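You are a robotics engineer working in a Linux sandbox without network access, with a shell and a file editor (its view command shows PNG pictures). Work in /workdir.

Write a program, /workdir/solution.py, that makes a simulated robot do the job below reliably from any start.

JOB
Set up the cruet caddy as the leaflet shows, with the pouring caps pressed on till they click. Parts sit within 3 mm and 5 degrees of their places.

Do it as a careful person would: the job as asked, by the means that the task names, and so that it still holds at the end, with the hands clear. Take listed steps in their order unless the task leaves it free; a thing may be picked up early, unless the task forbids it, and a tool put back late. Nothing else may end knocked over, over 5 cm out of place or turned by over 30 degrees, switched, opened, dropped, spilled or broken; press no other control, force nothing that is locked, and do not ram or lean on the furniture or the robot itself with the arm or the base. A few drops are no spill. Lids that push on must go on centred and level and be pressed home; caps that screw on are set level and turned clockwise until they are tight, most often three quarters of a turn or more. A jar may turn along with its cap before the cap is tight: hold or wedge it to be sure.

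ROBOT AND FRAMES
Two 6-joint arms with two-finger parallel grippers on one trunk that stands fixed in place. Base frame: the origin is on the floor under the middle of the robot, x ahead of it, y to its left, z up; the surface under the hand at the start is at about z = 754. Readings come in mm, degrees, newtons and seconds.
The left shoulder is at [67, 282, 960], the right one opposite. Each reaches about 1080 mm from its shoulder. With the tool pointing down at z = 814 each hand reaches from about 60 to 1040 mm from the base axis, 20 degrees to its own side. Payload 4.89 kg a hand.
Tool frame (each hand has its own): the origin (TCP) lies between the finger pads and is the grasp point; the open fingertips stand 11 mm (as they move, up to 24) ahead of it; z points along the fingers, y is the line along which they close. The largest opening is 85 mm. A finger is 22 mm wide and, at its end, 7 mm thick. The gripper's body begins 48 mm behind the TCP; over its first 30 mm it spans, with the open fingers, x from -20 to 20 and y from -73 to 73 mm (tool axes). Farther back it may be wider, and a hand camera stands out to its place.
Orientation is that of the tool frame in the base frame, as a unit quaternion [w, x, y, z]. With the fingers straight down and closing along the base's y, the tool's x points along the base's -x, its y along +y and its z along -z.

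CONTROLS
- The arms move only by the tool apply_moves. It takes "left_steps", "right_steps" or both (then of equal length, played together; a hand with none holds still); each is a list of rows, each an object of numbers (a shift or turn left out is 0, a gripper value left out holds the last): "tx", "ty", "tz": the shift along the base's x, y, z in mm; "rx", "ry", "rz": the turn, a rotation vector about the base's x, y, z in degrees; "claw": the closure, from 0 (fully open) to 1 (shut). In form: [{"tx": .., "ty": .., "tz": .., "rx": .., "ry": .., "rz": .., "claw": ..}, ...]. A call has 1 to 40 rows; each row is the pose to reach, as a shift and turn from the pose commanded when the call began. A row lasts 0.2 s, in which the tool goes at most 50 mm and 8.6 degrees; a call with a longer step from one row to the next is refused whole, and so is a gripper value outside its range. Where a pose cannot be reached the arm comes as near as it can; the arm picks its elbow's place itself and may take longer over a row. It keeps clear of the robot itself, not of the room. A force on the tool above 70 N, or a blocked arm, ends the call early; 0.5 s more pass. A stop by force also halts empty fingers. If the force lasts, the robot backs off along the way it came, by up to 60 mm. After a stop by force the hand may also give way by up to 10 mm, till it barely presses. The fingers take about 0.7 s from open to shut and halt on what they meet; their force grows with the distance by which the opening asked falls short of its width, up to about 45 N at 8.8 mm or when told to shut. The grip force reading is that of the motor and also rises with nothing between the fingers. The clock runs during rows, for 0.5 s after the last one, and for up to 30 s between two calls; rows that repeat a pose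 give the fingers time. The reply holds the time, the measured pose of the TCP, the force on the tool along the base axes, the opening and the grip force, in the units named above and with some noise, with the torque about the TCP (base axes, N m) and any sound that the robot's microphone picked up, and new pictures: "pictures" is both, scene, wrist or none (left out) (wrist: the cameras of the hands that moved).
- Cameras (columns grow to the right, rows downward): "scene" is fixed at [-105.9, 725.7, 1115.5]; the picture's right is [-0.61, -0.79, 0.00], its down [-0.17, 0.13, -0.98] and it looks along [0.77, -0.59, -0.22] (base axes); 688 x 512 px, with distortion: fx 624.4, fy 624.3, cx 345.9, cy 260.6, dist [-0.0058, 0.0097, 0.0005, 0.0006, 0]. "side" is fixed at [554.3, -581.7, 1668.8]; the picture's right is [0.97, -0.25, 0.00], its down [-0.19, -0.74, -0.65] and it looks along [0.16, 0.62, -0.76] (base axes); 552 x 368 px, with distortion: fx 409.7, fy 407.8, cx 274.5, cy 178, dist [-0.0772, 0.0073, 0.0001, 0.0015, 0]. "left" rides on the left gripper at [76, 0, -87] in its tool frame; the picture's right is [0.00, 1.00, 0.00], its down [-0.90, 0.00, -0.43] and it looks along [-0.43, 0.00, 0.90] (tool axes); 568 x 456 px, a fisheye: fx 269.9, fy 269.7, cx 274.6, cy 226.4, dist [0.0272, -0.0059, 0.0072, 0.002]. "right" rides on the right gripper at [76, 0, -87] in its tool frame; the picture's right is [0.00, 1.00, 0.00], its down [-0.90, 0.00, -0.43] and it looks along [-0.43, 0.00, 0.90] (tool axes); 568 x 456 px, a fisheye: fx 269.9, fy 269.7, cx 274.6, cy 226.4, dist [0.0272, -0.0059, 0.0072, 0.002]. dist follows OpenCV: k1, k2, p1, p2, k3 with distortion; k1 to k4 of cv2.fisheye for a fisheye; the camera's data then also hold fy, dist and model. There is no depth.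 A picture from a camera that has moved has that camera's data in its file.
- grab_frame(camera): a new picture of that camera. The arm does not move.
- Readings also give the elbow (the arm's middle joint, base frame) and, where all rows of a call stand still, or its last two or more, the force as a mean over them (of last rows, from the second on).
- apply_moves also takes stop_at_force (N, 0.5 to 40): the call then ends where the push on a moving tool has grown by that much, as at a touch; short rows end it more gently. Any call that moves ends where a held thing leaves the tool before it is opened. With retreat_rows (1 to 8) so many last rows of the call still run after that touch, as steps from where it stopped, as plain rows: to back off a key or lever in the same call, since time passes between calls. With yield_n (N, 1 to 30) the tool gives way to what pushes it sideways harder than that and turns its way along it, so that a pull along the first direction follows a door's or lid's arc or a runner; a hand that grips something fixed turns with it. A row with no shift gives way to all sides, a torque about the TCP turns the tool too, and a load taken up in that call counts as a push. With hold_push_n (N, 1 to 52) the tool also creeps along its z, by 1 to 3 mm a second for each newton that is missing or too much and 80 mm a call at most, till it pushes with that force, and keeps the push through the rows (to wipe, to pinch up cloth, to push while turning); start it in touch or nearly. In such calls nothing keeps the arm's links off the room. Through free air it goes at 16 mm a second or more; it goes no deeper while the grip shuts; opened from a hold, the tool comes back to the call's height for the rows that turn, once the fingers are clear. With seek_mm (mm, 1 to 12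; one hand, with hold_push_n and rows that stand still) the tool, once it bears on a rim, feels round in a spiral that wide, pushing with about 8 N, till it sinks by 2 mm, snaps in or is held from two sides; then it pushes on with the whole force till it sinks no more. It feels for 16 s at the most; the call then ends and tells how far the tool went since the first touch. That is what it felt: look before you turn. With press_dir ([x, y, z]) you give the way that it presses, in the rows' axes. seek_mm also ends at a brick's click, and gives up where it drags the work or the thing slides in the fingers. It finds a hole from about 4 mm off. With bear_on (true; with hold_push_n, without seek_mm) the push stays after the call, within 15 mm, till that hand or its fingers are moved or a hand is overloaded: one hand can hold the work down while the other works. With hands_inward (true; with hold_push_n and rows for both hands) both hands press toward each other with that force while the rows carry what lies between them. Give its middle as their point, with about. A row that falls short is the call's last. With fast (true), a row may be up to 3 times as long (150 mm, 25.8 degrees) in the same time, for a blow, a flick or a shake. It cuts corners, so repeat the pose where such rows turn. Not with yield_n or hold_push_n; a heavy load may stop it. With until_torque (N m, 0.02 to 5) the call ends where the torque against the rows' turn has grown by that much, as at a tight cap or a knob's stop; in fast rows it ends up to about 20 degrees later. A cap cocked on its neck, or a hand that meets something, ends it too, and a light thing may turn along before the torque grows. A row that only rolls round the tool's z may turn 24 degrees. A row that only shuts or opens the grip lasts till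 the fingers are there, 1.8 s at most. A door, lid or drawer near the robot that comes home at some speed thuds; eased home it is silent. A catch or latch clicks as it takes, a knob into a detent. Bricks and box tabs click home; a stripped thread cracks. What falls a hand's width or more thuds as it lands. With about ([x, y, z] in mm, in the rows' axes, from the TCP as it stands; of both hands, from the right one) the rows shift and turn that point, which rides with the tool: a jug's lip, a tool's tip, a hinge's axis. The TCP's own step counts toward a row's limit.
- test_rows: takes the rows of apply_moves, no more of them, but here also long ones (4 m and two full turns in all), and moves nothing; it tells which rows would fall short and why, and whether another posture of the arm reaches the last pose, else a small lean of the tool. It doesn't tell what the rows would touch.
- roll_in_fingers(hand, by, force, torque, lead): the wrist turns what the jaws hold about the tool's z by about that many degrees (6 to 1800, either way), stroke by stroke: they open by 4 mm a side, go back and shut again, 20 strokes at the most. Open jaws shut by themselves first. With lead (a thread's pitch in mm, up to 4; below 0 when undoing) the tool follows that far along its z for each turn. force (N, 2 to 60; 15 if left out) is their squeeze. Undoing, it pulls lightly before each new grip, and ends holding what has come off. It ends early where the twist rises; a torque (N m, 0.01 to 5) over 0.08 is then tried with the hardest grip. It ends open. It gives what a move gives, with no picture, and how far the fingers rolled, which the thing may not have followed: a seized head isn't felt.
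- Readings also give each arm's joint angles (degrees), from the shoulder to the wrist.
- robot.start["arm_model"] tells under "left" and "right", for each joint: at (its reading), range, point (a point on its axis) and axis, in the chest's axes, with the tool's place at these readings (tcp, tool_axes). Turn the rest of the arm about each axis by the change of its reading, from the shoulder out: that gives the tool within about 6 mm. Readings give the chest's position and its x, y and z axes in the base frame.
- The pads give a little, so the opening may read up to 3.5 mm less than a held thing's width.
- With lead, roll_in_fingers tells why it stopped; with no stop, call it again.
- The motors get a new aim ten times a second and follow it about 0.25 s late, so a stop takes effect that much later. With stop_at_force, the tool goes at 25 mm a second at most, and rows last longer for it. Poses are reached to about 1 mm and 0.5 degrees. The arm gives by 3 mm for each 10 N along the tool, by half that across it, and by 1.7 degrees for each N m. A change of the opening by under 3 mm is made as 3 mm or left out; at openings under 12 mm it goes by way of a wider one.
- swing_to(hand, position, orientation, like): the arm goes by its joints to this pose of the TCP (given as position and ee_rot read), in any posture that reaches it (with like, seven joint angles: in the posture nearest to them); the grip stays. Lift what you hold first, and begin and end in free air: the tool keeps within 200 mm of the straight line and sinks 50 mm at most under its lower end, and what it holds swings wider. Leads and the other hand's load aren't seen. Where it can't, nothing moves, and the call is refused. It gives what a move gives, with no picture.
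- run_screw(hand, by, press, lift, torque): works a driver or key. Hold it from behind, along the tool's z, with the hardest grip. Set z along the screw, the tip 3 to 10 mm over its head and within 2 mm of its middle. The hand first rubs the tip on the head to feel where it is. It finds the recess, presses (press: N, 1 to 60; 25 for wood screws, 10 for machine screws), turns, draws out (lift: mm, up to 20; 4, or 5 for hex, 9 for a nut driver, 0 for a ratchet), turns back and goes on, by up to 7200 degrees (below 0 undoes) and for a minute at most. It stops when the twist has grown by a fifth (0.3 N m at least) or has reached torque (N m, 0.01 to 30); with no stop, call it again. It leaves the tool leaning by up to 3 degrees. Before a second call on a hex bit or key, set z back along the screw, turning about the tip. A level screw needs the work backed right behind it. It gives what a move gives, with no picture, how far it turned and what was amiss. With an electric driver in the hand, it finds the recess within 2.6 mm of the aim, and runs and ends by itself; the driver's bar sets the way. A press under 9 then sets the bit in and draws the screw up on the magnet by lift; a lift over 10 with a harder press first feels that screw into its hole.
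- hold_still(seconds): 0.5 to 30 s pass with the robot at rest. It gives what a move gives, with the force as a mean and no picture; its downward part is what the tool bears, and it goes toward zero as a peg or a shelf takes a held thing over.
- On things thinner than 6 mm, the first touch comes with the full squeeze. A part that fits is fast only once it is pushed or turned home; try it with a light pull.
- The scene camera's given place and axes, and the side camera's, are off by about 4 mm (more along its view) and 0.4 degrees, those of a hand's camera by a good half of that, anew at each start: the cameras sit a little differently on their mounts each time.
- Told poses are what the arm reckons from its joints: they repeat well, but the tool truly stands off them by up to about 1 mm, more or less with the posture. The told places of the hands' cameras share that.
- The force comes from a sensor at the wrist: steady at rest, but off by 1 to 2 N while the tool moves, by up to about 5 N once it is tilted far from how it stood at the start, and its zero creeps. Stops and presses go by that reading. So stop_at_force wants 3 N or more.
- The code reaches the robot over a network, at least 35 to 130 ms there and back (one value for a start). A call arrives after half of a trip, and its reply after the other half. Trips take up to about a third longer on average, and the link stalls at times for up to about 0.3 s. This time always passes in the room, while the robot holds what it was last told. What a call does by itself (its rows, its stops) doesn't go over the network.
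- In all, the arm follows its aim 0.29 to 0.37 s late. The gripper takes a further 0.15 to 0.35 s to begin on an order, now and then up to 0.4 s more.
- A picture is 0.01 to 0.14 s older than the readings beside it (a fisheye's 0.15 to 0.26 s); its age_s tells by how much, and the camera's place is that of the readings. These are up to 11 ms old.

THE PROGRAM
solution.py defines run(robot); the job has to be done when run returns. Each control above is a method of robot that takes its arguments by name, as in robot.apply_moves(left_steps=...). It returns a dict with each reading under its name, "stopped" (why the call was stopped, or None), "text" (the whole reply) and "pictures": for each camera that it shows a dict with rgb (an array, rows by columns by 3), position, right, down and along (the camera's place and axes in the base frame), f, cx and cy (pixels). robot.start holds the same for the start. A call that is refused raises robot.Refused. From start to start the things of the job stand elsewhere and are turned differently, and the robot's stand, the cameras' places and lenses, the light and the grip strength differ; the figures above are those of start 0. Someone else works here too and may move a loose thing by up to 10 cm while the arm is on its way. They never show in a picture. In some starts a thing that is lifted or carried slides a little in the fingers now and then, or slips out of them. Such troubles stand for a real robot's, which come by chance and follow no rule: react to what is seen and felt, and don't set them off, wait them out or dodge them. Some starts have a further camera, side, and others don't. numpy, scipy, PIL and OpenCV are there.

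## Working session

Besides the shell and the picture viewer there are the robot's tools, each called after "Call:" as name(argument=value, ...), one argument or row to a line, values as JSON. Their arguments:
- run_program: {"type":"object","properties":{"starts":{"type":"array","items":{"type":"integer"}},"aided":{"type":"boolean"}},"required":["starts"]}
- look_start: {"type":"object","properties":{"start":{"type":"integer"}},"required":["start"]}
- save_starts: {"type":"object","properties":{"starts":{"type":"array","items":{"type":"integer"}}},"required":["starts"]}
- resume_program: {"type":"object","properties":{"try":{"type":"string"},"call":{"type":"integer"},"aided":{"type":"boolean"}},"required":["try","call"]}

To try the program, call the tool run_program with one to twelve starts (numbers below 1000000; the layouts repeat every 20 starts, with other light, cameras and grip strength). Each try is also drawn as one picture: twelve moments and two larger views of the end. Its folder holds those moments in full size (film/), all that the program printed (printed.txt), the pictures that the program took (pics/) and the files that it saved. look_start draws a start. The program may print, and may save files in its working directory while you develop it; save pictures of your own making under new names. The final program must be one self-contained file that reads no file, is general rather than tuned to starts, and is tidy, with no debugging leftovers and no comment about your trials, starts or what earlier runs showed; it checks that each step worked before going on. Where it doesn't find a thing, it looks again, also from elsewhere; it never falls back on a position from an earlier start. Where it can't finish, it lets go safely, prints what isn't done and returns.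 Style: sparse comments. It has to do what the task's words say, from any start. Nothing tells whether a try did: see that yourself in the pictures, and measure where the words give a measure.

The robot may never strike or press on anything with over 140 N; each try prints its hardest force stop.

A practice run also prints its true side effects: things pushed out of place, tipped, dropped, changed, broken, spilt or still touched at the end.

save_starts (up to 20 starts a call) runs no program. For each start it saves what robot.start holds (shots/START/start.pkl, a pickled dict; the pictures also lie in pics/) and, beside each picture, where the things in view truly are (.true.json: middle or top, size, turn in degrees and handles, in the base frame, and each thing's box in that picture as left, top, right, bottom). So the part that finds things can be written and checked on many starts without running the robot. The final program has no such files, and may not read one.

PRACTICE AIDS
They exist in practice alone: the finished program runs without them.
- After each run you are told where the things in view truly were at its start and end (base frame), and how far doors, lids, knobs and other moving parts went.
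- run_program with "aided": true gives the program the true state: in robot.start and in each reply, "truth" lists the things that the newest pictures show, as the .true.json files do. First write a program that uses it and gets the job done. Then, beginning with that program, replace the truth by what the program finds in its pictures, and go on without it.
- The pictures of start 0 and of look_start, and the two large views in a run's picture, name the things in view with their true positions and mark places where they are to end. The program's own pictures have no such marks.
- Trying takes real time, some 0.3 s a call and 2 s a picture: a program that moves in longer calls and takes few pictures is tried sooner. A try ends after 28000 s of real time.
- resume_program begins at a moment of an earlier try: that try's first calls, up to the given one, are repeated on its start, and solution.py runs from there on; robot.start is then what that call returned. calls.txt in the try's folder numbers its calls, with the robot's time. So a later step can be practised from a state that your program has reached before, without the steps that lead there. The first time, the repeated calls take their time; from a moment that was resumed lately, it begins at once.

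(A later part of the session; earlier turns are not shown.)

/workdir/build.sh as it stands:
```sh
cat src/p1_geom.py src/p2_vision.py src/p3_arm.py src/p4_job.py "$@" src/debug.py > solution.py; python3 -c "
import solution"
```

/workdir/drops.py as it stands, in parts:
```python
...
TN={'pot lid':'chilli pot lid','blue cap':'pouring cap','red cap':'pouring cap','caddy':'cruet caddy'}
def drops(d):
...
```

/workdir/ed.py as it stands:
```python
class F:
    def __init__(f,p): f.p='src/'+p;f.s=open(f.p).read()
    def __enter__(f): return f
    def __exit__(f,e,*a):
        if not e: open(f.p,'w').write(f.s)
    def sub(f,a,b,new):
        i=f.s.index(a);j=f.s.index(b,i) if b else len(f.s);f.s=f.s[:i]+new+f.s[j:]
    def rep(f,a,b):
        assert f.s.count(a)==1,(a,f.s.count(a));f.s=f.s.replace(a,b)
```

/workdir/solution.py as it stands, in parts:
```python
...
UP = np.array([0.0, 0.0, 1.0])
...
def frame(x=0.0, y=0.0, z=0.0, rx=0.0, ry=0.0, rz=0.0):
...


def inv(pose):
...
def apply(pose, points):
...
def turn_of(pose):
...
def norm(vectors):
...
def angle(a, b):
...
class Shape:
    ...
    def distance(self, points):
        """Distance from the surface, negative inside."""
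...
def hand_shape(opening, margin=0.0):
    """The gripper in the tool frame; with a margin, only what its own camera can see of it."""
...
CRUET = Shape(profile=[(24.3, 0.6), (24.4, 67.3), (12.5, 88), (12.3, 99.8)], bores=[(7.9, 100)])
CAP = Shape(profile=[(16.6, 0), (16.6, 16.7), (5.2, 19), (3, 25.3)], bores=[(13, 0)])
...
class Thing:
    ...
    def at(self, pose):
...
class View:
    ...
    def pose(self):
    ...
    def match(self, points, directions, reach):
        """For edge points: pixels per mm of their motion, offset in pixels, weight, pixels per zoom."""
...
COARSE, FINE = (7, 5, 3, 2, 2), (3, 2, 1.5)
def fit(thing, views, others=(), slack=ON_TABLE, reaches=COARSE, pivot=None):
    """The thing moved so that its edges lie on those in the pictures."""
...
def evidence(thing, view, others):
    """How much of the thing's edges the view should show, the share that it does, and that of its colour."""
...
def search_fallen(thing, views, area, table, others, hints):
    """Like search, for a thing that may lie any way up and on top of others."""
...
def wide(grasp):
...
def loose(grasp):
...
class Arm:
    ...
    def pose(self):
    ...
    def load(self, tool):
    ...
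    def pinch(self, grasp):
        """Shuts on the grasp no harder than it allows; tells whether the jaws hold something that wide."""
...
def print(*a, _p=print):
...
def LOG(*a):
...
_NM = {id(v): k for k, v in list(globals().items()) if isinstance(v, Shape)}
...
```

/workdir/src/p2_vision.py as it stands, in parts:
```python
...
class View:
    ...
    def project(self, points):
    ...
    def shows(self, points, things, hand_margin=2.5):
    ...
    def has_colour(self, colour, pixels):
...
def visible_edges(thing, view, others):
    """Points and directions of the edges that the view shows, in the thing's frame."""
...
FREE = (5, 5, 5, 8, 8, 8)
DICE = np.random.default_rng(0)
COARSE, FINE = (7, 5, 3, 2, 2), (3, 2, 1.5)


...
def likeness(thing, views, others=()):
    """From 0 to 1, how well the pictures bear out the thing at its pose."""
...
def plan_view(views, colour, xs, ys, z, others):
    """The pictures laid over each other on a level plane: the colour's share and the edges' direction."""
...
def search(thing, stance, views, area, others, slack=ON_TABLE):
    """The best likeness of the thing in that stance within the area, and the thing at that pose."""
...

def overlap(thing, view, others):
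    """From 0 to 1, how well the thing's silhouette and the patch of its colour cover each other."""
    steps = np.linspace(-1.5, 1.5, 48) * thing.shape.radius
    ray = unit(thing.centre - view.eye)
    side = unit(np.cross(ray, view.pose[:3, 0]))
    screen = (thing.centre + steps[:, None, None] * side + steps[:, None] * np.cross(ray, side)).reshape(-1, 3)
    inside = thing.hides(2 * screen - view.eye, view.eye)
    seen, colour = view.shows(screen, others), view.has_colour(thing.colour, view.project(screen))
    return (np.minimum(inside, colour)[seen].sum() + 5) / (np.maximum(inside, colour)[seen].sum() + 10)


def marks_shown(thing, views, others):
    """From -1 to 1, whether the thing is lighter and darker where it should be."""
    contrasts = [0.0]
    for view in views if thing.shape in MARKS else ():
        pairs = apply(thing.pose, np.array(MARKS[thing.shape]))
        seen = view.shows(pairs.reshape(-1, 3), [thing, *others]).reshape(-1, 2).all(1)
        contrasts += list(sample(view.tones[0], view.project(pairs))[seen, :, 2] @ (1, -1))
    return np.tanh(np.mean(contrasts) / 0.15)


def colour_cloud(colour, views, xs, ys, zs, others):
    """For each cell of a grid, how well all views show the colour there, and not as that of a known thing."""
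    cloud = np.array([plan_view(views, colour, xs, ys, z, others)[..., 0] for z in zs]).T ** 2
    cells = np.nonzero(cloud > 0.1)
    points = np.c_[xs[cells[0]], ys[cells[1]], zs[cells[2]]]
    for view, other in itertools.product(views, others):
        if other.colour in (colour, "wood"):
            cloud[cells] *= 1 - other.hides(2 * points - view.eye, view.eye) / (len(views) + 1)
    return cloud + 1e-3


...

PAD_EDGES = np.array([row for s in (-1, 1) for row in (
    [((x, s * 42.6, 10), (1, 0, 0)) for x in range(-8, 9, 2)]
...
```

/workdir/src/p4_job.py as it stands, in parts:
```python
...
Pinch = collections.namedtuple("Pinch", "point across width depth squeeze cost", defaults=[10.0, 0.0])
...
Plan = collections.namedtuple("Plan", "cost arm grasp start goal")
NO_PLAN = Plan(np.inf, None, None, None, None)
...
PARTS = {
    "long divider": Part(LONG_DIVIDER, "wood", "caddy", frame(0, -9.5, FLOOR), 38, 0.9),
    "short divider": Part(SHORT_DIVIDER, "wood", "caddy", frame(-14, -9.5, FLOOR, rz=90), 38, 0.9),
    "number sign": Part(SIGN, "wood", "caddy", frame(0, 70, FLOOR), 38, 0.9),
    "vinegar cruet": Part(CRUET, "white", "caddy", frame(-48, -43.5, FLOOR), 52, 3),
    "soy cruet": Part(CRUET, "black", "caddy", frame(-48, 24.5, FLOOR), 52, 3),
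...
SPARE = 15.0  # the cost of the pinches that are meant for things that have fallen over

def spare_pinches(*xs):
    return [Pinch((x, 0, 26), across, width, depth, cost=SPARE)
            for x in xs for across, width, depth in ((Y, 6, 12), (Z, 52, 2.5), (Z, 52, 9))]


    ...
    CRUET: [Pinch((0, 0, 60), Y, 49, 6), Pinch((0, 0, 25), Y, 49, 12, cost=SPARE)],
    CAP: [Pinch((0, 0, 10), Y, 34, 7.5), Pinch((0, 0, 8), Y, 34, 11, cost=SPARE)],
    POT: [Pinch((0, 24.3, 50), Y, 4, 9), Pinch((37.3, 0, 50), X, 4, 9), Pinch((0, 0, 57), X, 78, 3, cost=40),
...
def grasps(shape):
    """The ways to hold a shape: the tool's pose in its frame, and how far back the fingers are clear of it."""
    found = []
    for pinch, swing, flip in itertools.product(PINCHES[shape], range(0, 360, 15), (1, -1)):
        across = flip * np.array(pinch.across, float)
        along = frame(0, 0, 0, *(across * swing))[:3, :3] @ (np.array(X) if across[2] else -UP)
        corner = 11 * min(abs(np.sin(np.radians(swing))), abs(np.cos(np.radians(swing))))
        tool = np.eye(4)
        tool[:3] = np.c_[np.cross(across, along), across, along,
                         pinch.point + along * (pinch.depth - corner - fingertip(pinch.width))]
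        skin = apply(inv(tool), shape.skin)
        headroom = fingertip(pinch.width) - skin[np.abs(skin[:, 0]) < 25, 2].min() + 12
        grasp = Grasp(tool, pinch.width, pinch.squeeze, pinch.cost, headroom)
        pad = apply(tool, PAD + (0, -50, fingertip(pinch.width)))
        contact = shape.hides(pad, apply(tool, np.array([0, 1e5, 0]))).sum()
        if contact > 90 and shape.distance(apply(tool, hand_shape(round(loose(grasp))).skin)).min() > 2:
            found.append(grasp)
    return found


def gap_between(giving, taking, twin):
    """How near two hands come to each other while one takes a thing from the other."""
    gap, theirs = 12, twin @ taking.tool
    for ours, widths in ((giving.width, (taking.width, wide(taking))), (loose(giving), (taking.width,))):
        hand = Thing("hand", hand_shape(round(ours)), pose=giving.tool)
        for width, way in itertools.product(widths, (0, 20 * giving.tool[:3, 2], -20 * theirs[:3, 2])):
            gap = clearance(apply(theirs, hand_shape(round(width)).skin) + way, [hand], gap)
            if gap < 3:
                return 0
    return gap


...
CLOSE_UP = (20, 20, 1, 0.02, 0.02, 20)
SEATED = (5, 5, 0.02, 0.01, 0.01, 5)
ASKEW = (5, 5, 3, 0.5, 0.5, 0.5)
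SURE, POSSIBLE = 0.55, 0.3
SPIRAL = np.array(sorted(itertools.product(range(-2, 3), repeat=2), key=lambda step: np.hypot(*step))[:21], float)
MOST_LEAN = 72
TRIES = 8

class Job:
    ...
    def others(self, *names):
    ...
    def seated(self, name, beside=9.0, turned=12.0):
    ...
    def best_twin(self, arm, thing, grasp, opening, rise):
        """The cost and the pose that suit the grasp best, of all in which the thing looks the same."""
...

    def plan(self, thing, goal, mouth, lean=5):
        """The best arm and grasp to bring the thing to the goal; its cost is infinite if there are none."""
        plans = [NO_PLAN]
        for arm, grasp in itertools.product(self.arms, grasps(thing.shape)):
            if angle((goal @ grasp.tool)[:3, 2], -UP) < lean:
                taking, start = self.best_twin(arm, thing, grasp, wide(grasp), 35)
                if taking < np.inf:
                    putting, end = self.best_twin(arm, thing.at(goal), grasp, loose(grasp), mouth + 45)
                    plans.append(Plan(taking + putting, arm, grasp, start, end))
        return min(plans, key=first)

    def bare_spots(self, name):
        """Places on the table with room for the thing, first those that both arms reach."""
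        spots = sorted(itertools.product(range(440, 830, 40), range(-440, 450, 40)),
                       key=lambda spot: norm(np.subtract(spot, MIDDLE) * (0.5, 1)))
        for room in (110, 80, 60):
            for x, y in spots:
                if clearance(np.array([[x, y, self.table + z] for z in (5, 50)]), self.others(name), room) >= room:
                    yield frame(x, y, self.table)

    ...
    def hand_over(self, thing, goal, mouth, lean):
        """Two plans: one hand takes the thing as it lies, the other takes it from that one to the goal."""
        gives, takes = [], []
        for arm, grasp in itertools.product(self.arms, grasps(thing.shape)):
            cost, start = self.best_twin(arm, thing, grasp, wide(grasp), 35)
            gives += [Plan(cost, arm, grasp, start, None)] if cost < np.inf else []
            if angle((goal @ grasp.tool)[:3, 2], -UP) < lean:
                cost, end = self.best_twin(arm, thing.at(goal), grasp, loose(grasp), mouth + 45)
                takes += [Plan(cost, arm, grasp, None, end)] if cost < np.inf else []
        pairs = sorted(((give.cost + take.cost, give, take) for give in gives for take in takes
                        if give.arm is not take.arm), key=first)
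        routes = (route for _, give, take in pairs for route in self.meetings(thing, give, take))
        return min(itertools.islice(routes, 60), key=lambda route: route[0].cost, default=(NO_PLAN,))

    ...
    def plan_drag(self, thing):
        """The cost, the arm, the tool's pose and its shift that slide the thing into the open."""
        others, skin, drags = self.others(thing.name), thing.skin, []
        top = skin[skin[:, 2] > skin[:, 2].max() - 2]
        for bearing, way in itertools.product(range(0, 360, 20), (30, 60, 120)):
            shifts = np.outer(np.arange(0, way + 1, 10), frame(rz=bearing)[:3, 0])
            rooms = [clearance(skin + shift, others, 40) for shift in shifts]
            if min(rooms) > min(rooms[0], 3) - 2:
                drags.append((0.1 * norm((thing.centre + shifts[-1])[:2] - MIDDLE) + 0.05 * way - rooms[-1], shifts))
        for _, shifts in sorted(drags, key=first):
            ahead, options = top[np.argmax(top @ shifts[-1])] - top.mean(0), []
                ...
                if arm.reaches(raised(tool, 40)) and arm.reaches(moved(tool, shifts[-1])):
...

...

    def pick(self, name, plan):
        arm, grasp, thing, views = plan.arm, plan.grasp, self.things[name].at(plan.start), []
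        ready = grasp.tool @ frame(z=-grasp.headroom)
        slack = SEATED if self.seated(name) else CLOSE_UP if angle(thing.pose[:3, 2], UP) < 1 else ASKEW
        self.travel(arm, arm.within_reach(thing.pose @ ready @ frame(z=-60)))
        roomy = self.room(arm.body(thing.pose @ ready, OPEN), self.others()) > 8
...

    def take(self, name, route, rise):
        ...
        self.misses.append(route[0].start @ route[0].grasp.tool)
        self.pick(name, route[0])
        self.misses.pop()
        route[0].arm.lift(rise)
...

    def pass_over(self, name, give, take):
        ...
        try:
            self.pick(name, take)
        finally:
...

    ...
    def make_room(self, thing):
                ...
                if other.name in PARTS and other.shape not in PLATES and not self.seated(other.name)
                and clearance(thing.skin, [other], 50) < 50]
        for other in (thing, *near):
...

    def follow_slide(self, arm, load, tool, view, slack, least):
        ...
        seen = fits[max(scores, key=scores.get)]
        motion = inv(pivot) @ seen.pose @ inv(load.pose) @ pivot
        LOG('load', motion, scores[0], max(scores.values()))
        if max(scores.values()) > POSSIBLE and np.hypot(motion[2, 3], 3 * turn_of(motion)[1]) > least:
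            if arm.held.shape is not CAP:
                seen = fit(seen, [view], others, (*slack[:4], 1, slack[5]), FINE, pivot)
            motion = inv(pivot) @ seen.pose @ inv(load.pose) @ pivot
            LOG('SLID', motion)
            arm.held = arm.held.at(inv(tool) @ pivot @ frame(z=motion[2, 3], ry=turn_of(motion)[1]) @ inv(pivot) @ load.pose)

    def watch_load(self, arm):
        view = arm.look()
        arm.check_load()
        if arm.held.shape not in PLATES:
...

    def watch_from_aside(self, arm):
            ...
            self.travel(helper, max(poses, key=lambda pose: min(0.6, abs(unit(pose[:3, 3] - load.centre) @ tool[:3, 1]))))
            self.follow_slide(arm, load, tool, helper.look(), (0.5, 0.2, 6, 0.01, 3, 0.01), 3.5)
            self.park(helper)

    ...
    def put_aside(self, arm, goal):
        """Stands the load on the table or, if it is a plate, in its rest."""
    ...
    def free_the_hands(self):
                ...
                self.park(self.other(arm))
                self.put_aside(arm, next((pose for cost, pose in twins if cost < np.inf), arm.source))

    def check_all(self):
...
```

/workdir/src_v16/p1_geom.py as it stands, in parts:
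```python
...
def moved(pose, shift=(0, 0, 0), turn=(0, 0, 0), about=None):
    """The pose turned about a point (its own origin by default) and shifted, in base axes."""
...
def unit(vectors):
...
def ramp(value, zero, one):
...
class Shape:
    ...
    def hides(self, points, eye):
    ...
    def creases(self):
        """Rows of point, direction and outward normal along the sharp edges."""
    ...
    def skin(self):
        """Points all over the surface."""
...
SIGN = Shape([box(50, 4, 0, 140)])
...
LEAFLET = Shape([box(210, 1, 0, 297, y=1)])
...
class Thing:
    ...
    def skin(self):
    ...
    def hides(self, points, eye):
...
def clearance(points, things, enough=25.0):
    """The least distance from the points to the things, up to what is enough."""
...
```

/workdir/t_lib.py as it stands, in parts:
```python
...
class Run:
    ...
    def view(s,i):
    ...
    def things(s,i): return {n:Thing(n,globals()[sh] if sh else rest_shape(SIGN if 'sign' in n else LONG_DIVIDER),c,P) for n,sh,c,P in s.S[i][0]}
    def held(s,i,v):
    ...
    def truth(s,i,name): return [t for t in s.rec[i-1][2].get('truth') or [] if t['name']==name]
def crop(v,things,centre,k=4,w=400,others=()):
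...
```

```bash
cd /workdir && python3 - <<'EOF'
from ed import F
with F('p4_job.py') as f:
    f.sub('''        motion = inv(pivot) @ seen.pose @ inv(load.pose) @ pivot
        LOG('load',''','    def watch_load','''        motion = inv(pivot) @ seen.pose @ inv(load.pose) @ pivot
        along = motion[0, 3] if abs(motion[0, 3]) > 2.5 else 0
        LOG('load', motion, scores[0], max(scores.values()))
        if max(scores.values()) > POSSIBLE and (along or np.hypot(motion[2, 3], 3 * turn_of(motion)[1]) > least):
            if arm.held.shape is not CAP:
                seen = fit(seen, [view], others, (*slack[:4], 1, slack[5]), FINE, pivot)
            motion = inv(pivot) @ seen.pose @ inv(load.pose) @ pivot
            LOG('SLID', motion)
            slide = frame(along, 0, motion[2, 3], ry=turn_of(motion)[1])
            arm.held = arm.held.at(inv(tool) @ pivot @ slide @ inv(pivot) @ load.pose)

''')
    f.rep("(0.5, 0.2, 6, 0.01, 3, 0.01), 3.5)","(4, 0.2, 6, 0.01, 3, 0.01), 3.5)")
    f.rep('''    def pick(self, name, plan):''','''    def pick(self, name, plan, slack):''')
    f.rep('''        slack = SEATED if self.seated(name) else CLOSE_UP if angle(thing.pose[:3, 2], UP) < 1 else ASKEW
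''','')
    f.rep('''        self.pick(name, route[0])
''','''        upright = angle(route[0].start[:3, 2], UP) < 1
        self.pick(name, route[0], SEATED if self.seated(name) else CLOSE_UP if upright else ASKEW)
''')
    f.rep("self.pick(name, take)","self.pick(name, take, IN_HAND)")
    f.rep("SURE, POSSIBLE","IN_HAND = (0.25,) * 6\nSURE, POSSIBLE")
    f.rep('''                self.put_aside(arm, next((pose for cost, pose in twins if cost < np.inf), arm.source))
''','''                name = arm.held.name
                self.put_aside(arm, next((pose for cost, pose in twins if cost < np.inf), arm.source))
                self.lost.add(name)
''')
    f.rep("Pinch((0, 0, 8), Y, 34, 11, cost=SPARE)],","Pinch((0, 0, 8), Y, 34, 11, cost=SPARE),\n          Pinch((0, 0, 22), Y, 8, 2, cost=MAKESHIFT)],")
    f.rep("\n\n\ndef spare_pinches","\nMAKESHIFT = 300.0  # and of those that only serve to fish a thing out\n\n\ndef spare_pinches")
    f.rep("        if contact > 90 and shape.distance(apply(tool, hand_shape(round(loose(grasp))).skin)).min() > 2:\n",
"""        gap = shape.distance(apply(tool, hand_shape(round(loose(grasp))).skin)).min()
        if swing == 0 if pinch.cost == MAKESHIFT else contact > 90 and gap > 2:
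""")
    f.rep('''    def plan(self, thing, goal, mouth, lean=5):''','''    def takings(self, thing, wanted):
        """Plans without a goal: the wanted grasps with which an arm can take the thing where it is."""
        for arm, grasp in itertools.product(self.arms, wanted):
            cost, start = self.best_twin(arm, thing, grasp, wide(grasp), 35)
            if cost < np.inf:
                yield Plan(cost, arm, grasp, start, None)

    def with_goal(self, plan, thing, mouth):
        cost, goal = self.best_twin(plan.arm, thing, plan.grasp, loose(plan.grasp), mouth + 45)
        return plan._replace(cost=plan.cost + cost, goal=goal)

    def plan(self, thing, goal, mouth, lean=5):''')
    f.sub("        plans = [NO_PLAN]\n        for arm, grasp in","    def bare_spots",'''        takings = self.takings(thing, grasps_for(thing.at(goal), mouth, lean))
        return min((self.with_goal(plan, thing.at(goal), mouth) for plan in takings), key=first, default=NO_PLAN)

''')
    f.sub("        gives, takes = [], []","        pairs = sorted",'''        gives = self.takings(thing, grasps(thing.shape))
        takes = [self.with_goal(Plan(0, arm, grasp, None, None), thing.at(goal), mouth)
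                 for arm in self.arms for grasp in grasps_for(thing.at(goal), mouth, lean)]
''')
    f.rep("if give.arm is not take.arm), key=first)","if give.arm is not take.arm and take.cost < np.inf), key=first)")
    f.rep('''def gap_between(''','''def grasps_for(thing, mouth, lean):
    """The grasps that can put the thing at its pose with the hand leaning by less than so much."""
    return [grasp for grasp in grasps(thing.shape)
            if angle((thing.pose @ grasp.tool)[:3, 2], -UP) < lean and not (mouth and grasp.cost == MAKESHIFT)]


def gap_between(''')
    f.rep('''        for bearing, way in itertools.product(range(0, 360, 20), (30, 60, 120)):
''','''        axis = np.degrees(np.arctan2(thing.pose[1, 2], thing.pose[0, 2]))
        bearings = axis + np.arange(0, 360, 180 if thing.shape is CRUET else 15)  # sideways, a cruet would roll
        for bearing, way in itertools.product(bearings, (30, 60, 120)):
''')
    f.rep("[other], 50) < 50]","[other], 40) < 40]")
    f.rep("TRIES = 8","TRIES = 10")
EOF
sh build.sh; cat > t_cand.py <<'EOF'
"""Caches rated candidates for every recorded look at a fallen thing."""
import os;os.environ['OMP_NUM_THREADS']='1'
from drops import *
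from multiprocessing import Pool
import solution as S
def events(d):
    if '012_' in d:
        for k,(R,th,V,oth,xy,t) in enumerate(drops(d)):
            for o in oth:
                if o.name.startswith('rest'): o.colour='black'
            if t and (t['tilt']>3 or th.colour=='wood'): yield '%s:%d'%(d[5:],k),R,th,V,oth,t,150
        return
    R=Run(d);keys=sorted(R.S)
    for l in open(d+'/log.txt'):
        m=re.match(r'\[(\d+)\] anyhow ([a-z ]+) ',l)
        if m and int(m[1]) in keys:
            idx=[i for i in keys if i<=int(m[1])][-3:];n=m[2];V=[R.view(i) for i in idx];oth=[t for t in R.things(idx[-1]).values() if t.name!=n]
            tr=[t for t in R.truth(idx[-1],TN.get(n,n)) or R.truth(idx[-2],TN.get(n,n)) if not any(o.shape is CAP and norm(o.centre-t['centre'])<8 for o in oth)]
            if tr and all(angle(tr[0]['centre']-v.eye,v.pose[:3,2])<45 for v in V) and (tr[0]['tilt']>3 or 'pot' in n or 'div' in n):
                p=S.PARTS[n];yield '%s:%d'%(d[5:],idx[-1]),R,Thing(n,globals()[S._NM[id(p.shape)]],p.colour),V,oth,tr[0],150 if norm(tr[0]['centre']-V[0].eye)>300 else 50
def runs(): return [d for d in sorted(glob.glob('runs/01[2-9]_*')+glob.glob('runs/02*')) if os.path.exists(d+'/state.pkl')]
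if __name__=='__main__':
    print(collections.Counter(e[2].name for d in runs() for e in events(d)))
    ims=[]
    for key,R,th,V,oth,t,reach in list(events('runs/018_start134'))[:2]+list(events('runs/019_start150'))[1:2]:
        s,f=search_fallen(th,V,[(c-reach,c+reach) for c in t['centre'][:2]],R.table,oth,[]);print(key,s,f.centre-t['centre'],[np.array(evidence(f,v,oth)) for v in V])
        ims.append(np.vstack([crop(v,[f],np.array(t['centre']),1.5,330,oth) for v in V[:2]]))
    cv2.imwrite('v/a.png',np.hstack(ims))
EOF
python3 t_cand.py
```

```text
Counter({'vinegar cruet': 15, 'long divider': 14, 'number sign': 14, 'short divider': 12, 'chilli pot': 11, 'pot lid': 8, 'blue cap': 7, 'wipes carton': 6, 'red cap': 5, 'soy cruet': 4})
018_start134:54 0.38145825985735193 [161.36 -60.66  53.62] [array([84.5 ,  0.74,  0.72]), array([55.87,  0.62,  0.75]), array([132.05,   0.47,   0.6 ])]
018_start134:73 0.3785969526298538 [158.26 -58.76  45.68] [array([62.09,  0.83,  0.88]), array([48.48,  0.6 ,  0.75]), array([102.84,   0.44,   0.6 ])]
019_start150:57 0.2408684768776878 [-9.08 21.88 61.43] [array([209.42,   0.65,   0.98]), array([139.69,   0.33,   0.87]), array([194.08,   0.3 ,   0.7 ])]
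```

View /workdir/v/a.png

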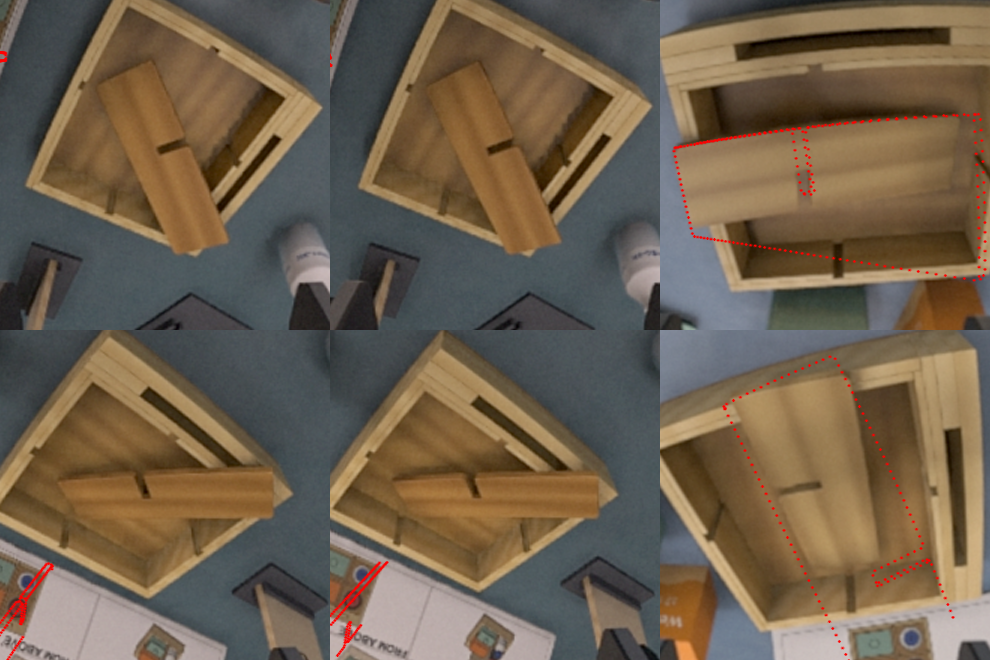

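```bash
cd /workdir && python3 - <<'EOF'
from ed import F
with F('p2_vision.py') as f:
    f.sub('def overlap(thing','def marks_shown','''def backed_by(things, points, eye):
    """Whether the eye sees one of the things in the direction of each point."""
    return np.any([np.zeros(len(points), bool)] + [thing.hides(2 * points - eye, eye) for thing in things], axis=0)


def decoys(colour, things):
    return [thing for thing in things if thing.colour in (colour, "wood") or thing.shape is LEAFLET]


def overlap(thing, view, others):
    """From 0 to 1, how well the thing's silhouette and the patch of its colour cover each other."""
    steps = np.linspace(-1.5, 1.5, 48) * thing.shape.radius
    ray = unit(thing.centre - view.eye)
    side = unit(np.cross(ray, view.pose[:3, 0]))
    screen = (thing.centre + steps[:, None, None] * side + steps[:, None] * np.cross(ray, side)).reshape(-1, 3)
    inside, colour = backed_by([thing], screen, view.eye), view.has_colour(thing.colour, view.project(screen))
    seen = view.shows(screen, others) & (inside | ~backed_by(decoys(thing.colour, others), screen, view.eye))
    return (np.minimum(inside, colour)[seen].sum() + 5) / (np.maximum(inside, colour)[seen].sum() + 10)


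''')
    f.sub('def colour_cloud(','PAD_EDGES','''def new_edges(view, others):
    """For each pixel, from 0 to 1, how near it is to an edge that no known thing accounts for."""
    edges = cv2.Canny(np.uint8(view.image), 12 * view.grain, 24 * view.grain)
    for other in others:
        for col, row in view.project(apply(other.pose, visible_edges(other, view, others)[0])):
            cv2.circle(edges, (round(col), round(row)), 3, 0, -1)
    return 1 / (1 + (cv2.distanceTransform(~edges, cv2.DIST_L2, 3) / 4) ** 2)


def clouds(colour, views, axes, others):
    """For each cell of a grid, how well the views agree on the colour there, and on a new edge."""
    xs, ys, zs = axes
    colours = np.array([plan_view(views, colour, xs, ys, z, others)[..., 0] for z in zs]).T ** 2
    cells, edges = np.nonzero(colours > 0.03), np.zeros_like(colours)
    points = np.c_[xs[cells[0]], ys[cells[1]], zs[cells[2]]]
    for view in views:
        colours[cells] *= 1 - backed_by(decoys(colour, others), points, view.eye) / (len(views) + 1)
        printed = backed_by([other for other in others if other.shape in (LEAFLET, SIGN)], points, view.eye)
        edges[cells] += ~printed * map_coordinates(new_edges(view, others).T, view.project(points).T, order=0)
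    return colours + 1e-3, (edges / len(views)) ** 3 + 1e-3


def climb(shape, points, cloud, corner, count, crowd=2000):
    """Poses of any kind that put these points of the shape into the cloud, found by random hill climbing."""
    odds = np.float64(cloud).ravel() ** 3
    points = DICE.choice(points - shape.centre, 120)
    turns, scores = Rotation.from_quat(DICE.normal(size=(crowd, 4))).as_matrix(), np.zeros(crowd)
    seeds = np.unravel_index(DICE.choice(odds.size, crowd, p=odds / odds.sum()), cloud.shape)
    centres = CELL * np.c_[seeds] - turns @ points[0] / 2
    for step in np.geomspace(8, 0.7, 150):
        new_centres = centres + DICE.normal(0, step, (crowd, 3))
        new_turns = Rotation.from_rotvec(DICE.normal(0, step / 25, (crowd, 3))).as_matrix() @ turns
        spots = (new_turns @ points.T + new_centres[..., None]) / CELL
        new_scores = map_coordinates(cloud, spots.transpose(1, 0, 2), order=1).mean(1)
        better = new_scores > scores
        centres[better], turns[better], scores[better] = new_centres[better], new_turns[better], new_scores[better]
    spreads = (turns * shape.size @ turns.transpose(0, 2, 1)).reshape(-1, 9)
    for _ in range(count):
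        best = np.argmax(scores)
        yield frame(*corner + centres[best], *turn_of(turns[best])) @ frame(*-shape.centre)
        scores[np.hypot(norm(centres - centres[best]), norm(spreads - spreads[best]) / 2) < shape.radius / 5] -= 1


def search_fallen(thing, views, area, table, others, hints):
    """Like search, for a thing that may lie any way up and on top of others."""
    def rated(pose):
        near = sorted(views, key=lambda view: norm(view.eye - pose[:3, 3]))[:5]
        guess = fit(thing.at(pose), near, others, FREE)
        score, cover = likeness(guess, near, others), np.mean([overlap(guess, view, others) for view in near])
        sunk = min(clearance(guess.skin, others, 0), guess.skin[:, 2].min() - table)
        rank = score + 0.5 * cover + 0.2 * marks_shown(guess, near, others) - 0.3 * ramp(sunk, -3, -15)
        return rank, score - 0.2 * ramp(cover, 0.5, 0.3), guess

    axes = [np.arange(low - 60, high + 60, CELL) for low, high in area] + [np.arange(table, table + 150, CELL)]
    shape, corner = thing.shape, np.array([axis[0] for axis in axes])
    colours, edges = clouds(thing.colour, views, axes, others)
    best = max(map(rated, [*hints, *climb(shape, 0.95 * shape.skin + 0.05 * shape.centre, colours, corner, 36),
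                           *climb(shape, shape.creases[:, 0], edges, corner, 20)]), key=first)
    for turn in np.tile(Rotation.create_group("O").as_rotvec(degrees=True), (4, 1)):
        pose, middle = best[2].pose, best[2].skin.mean(0)
        poses = [moved(moved(pose, turn=pose[:3, :3] @ by, about=middle), *DICE.normal(0, 3, (2, 3)), middle)
                 for by in (turn, 0 * turn)]
        best = max(best, *map(rated, poses), key=first)
    return best[1:]


''')
    f.rep("DICE = np.random.default_rng(0)\n","DICE = np.random.default_rng(0)\nCELL = 4.0\n")
EOF
sh build.sh; time python3 t_cand.py | tail -3 | cut -c1-200
```

```text
018_start134:54 0.8638396781992984 [-0.29 -0.61  0.13] [array([171.03,   0.86,   0.94]), array([170.9 ,   0.88,   0.89]), array([174.05,   0.87,   0.94])]
018_start134:73 0.8763218858453219 [-0.3  -0.54  0.2 ] [array([170.53,   0.86,   0.92]), array([162.65,   0.89,   0.89]), array([171.48,   0.89,   0.93])]
019_start150:57 0.771333065866541 [ 0.41 -0.73 -0.72] [array([200.45,   0.7 ,   0.99]), array([174.8 ,   0.89,   1.  ]), array([214.75,   0.75,   1.  ])]
real	1m19.457s
user	1m16.932s
sys	0m0.821s
```

```bash
cd /workdir && cat > t_fall2.py <<'EOF'
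from t_cand import *
import t_lib
_ms=t_lib.marks_shown;C=[]
def spy(g,near,oth):
    m=_ms(g,near,oth)
    if os.environ.get('FEAT'):
        a,e,c=np.array([evidence(g,v,oth) for v in near]).T
        inner=.6*g.skin+.4*g.centre;bur=np.any([o.shape.distance(apply(inv(o.pose),inner))<0 for o in oth if norm(o.centre-g.centre)<o.shape.radius+g.shape.radius]+[inner[:,0]<0],0).mean()
        C.append(dict(pose=g.pose,centre=g.centre,L=likeness(g,near,oth),cover=np.mean([overlap(g,v,oth) for v in near]),marks=m,sunk=clearance(g.skin,oth,0),low=g.skin[:,2].min(),amount=a.mean(),bur=bur))
    return m
t_lib.marks_shown=spy
def one(d):
    out=[]
    for key,R,th,V,oth,t,reach in events(d):
        if sys.argv[1:] and not any(a in th.name or a in key for a in sys.argv[1:]): continue
        C.clear();t0=time.time();area=[(c-reach,c+reach) for c in t['centre'][:2]]
        s0,f0=search(th,frame(z=R.table+8*(th.colour=='wood')),V,area,[o for o in oth if not o.name.startswith('rest')])
        s,f=search_fallen(th,V,area,R.table,oth,[f0.pose] if f0 else []);e=norm(f.centre-t['centre']);tilt=angle(f.pose[:3,2],UP);ok=e<4 and abs(tilt-t['tilt'])<8
        if not ok or s<.65: print('%s %-6s true %3d got %3d err %5.1f L %.2f %s'%(key,th.name[:6],t['tilt'],tilt,e,s,'' if ok else 'BAD'),flush=True)
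        out.append(dict(key=key,name=th.name,t=t,C=list(C),ok=ok,pose=f.pose,table=R.table,time=time.time()-t0))
    return out
if __name__=='__main__':
    out=sum(Pool(2).map(one,runs(),1),[]);print(sum(o['ok'] for o in out),len(out),np.mean([o['time'] for o in out]))
    if os.environ.get('FEAT'): pickle.dump(out,open('data/cand.pkl','wb'))
EOF
FEAT=1 python3 t_fall2.py > fall.txt 2>&1; cat fall.txt
```

```text
Still running in the background as job /tmp/bash_jobs.1000/e2a5018fd6ec (pid 6236).
```

```bash
cd /workdir && cat fall.txt && cat t_fall2.py && cat t_cand.py && wc -l src/*.py
```

```text
012_start89:4 blue c true 143 got 133 err   0.7 L 0.82 BAD
012_start99:1 short  true  90 got 107 err 158.2 L 0.76 BAD
019_start140:524 wipes  true  19 got  11 err  33.6 L 0.36 BAD
93 96 35.79046937574943
from t_cand import *
import t_lib
_ms=t_lib.marks_shown;C=[]
def spy(g,near,oth):
    m=_ms(g,near,oth)
    if os.environ.get('FEAT'):
        a,e,c=np.array([evidence(g,v,oth) for v in near]).T
        inner=.6*g.skin+.4*g.centre;bur=np.any([o.shape.distance(apply(inv(o.pose),inner))<0 for o in oth if norm(o.centre-g.centre)<o.shape.radius+g.shape.radius]+[inner[:,0]<0],0).mean()
        C.append(dict(pose=g.pose,centre=g.centre,L=likeness(g,near,oth),cover=np.mean([overlap(g,v,oth) for v in near]),marks=m,sunk=clearance(g.skin,oth,0),low=g.skin[:,2].min(),amount=a.mean(),bur=bur))
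    return m
t_lib.marks_shown=spy
def one(d):
    out=[]
    for key,R,th,V,oth,t,reach in events(d):
        if sys.argv[1:] and not any(a in th.name or a in key for a in sys.argv[1:]): continue
        C.clear();t0=time.time();area=[(c-reach,c+reach) for c in t['centre'][:2]]
        s0,f0=search(th,frame(z=R.table+8*(th.colour=='wood')),V,area,[o for o in oth if not o.name.startswith('rest')])
        s,f=search_fallen(th,V,area,R.table,oth,[f0.pose] if f0 else []);e=norm(f.centre-t['centre']);tilt=angle(f.pose[:3,2],UP);ok=e<4 and abs(tilt-t['tilt'])<8
        if not ok or s<.65: print('%s %-6s true %3d got %3d err %5.1f L %.2f %s'%(key,th.name[:6],t['tilt'],tilt,e,s,'' if ok else 'BAD'),flush=True)
        out.append(dict(key=key,name=th.name,t=t,C=list(C),ok=ok,pose=f.pose,table=R.table,time=time.time()-t0))
    return out
if __name__=='__main__':
    out=sum(Pool(2).map(one,runs(),1),[]);print(sum(o['ok'] for o in out),len(out),np.mean([o['time'] for o in out]))
    if os.environ.get('FEAT'): pickle.dump(out,open('data/cand.pkl','wb'))
"""Caches rated candidates for every recorded look at a fallen thing."""
import os;os.environ['OMP_NUM_THREADS']='1'
from drops import *
from multiprocessing import Pool
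import solution as S
def events(d):
    if '012_' in d:
        for k,(R,th,V,oth,xy,t) in enumerate(drops(d)):
            for o in oth:
                if o.name.startswith('rest'): o.colour='black'
            if t and (t['tilt']>3 or th.colour=='wood'): yield '%s:%d'%(d[5:],k),R,th,V,oth,t,150
        return
    R=Run(d);keys=sorted(R.S)
    for l in open(d+'/log.txt'):
        m=re.match(r'\[(\d+)\] anyhow ([a-z ]+) ',l)
        if m and int(m[1]) in keys:
            idx=[i for i in keys if i<=int(m[1])][-3:];n=m[2];V=[R.view(i) for i in idx];oth=[t for t in R.things(idx[-1]).values() if t.name!=n]
            tr=[t for t in R.truth(idx[-1],TN.get(n,n)) or R.truth(idx[-2],TN.get(n,n)) if not any(o.shape is CAP and norm(o.centre-t['centre'])<8 for o in oth)]
            if tr and all(angle(tr[0]['centre']-v.eye,v.pose[:3,2])<45 for v in V) and (tr[0]['tilt']>3 or 'pot' in n or 'div' in n):
                p=S.PARTS[n];yield '%s:%d'%(d[5:],idx[-1]),R,Thing(n,globals()[S._NM[id(p.shape)]],p.colour),V,oth,tr[0],150 if norm(tr[0]['centre']-V[0].eye)>300 else 50
def runs(): return [d for d in sorted(glob.glob('runs/01[2-9]_*')+glob.glob('runs/02*')) if os.path.exists(d+'/state.pkl')]
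if __name__=='__main__':
    print(collections.Counter(e[2].name for d in runs() for e in events(d)))
    ims=[]
    for key,R,th,V,oth,t,reach in list(events('runs/018_start134'))[:2]+list(events('runs/019_start150'))[1:2]:
        s,f=search_fallen(th,V,[(c-reach,c+reach) for c in t['centre'][:2]],R.table,oth,[]);print(key,s,f.centre-t['centre'],[np.array(evidence(f,v,oth)) for v in V])
        ims.append(np.vstack([crop(v,[f],np.array(t['centre']),1.5,330,oth) for v in V[:2]]))
    cv2.imwrite('v/a.png',np.hstack(ims))
   46 src/debug.py
   33 src/dev_collect.py
   24 src/dev_drop.py
   23 src/dev_over.py
   13 src/dev_resume.py
  303 src/p1_geom.py
  421 src/p2_vision.py
  173 src/p3_arm.py
  808 src/p4_job.py
 1844 total
```

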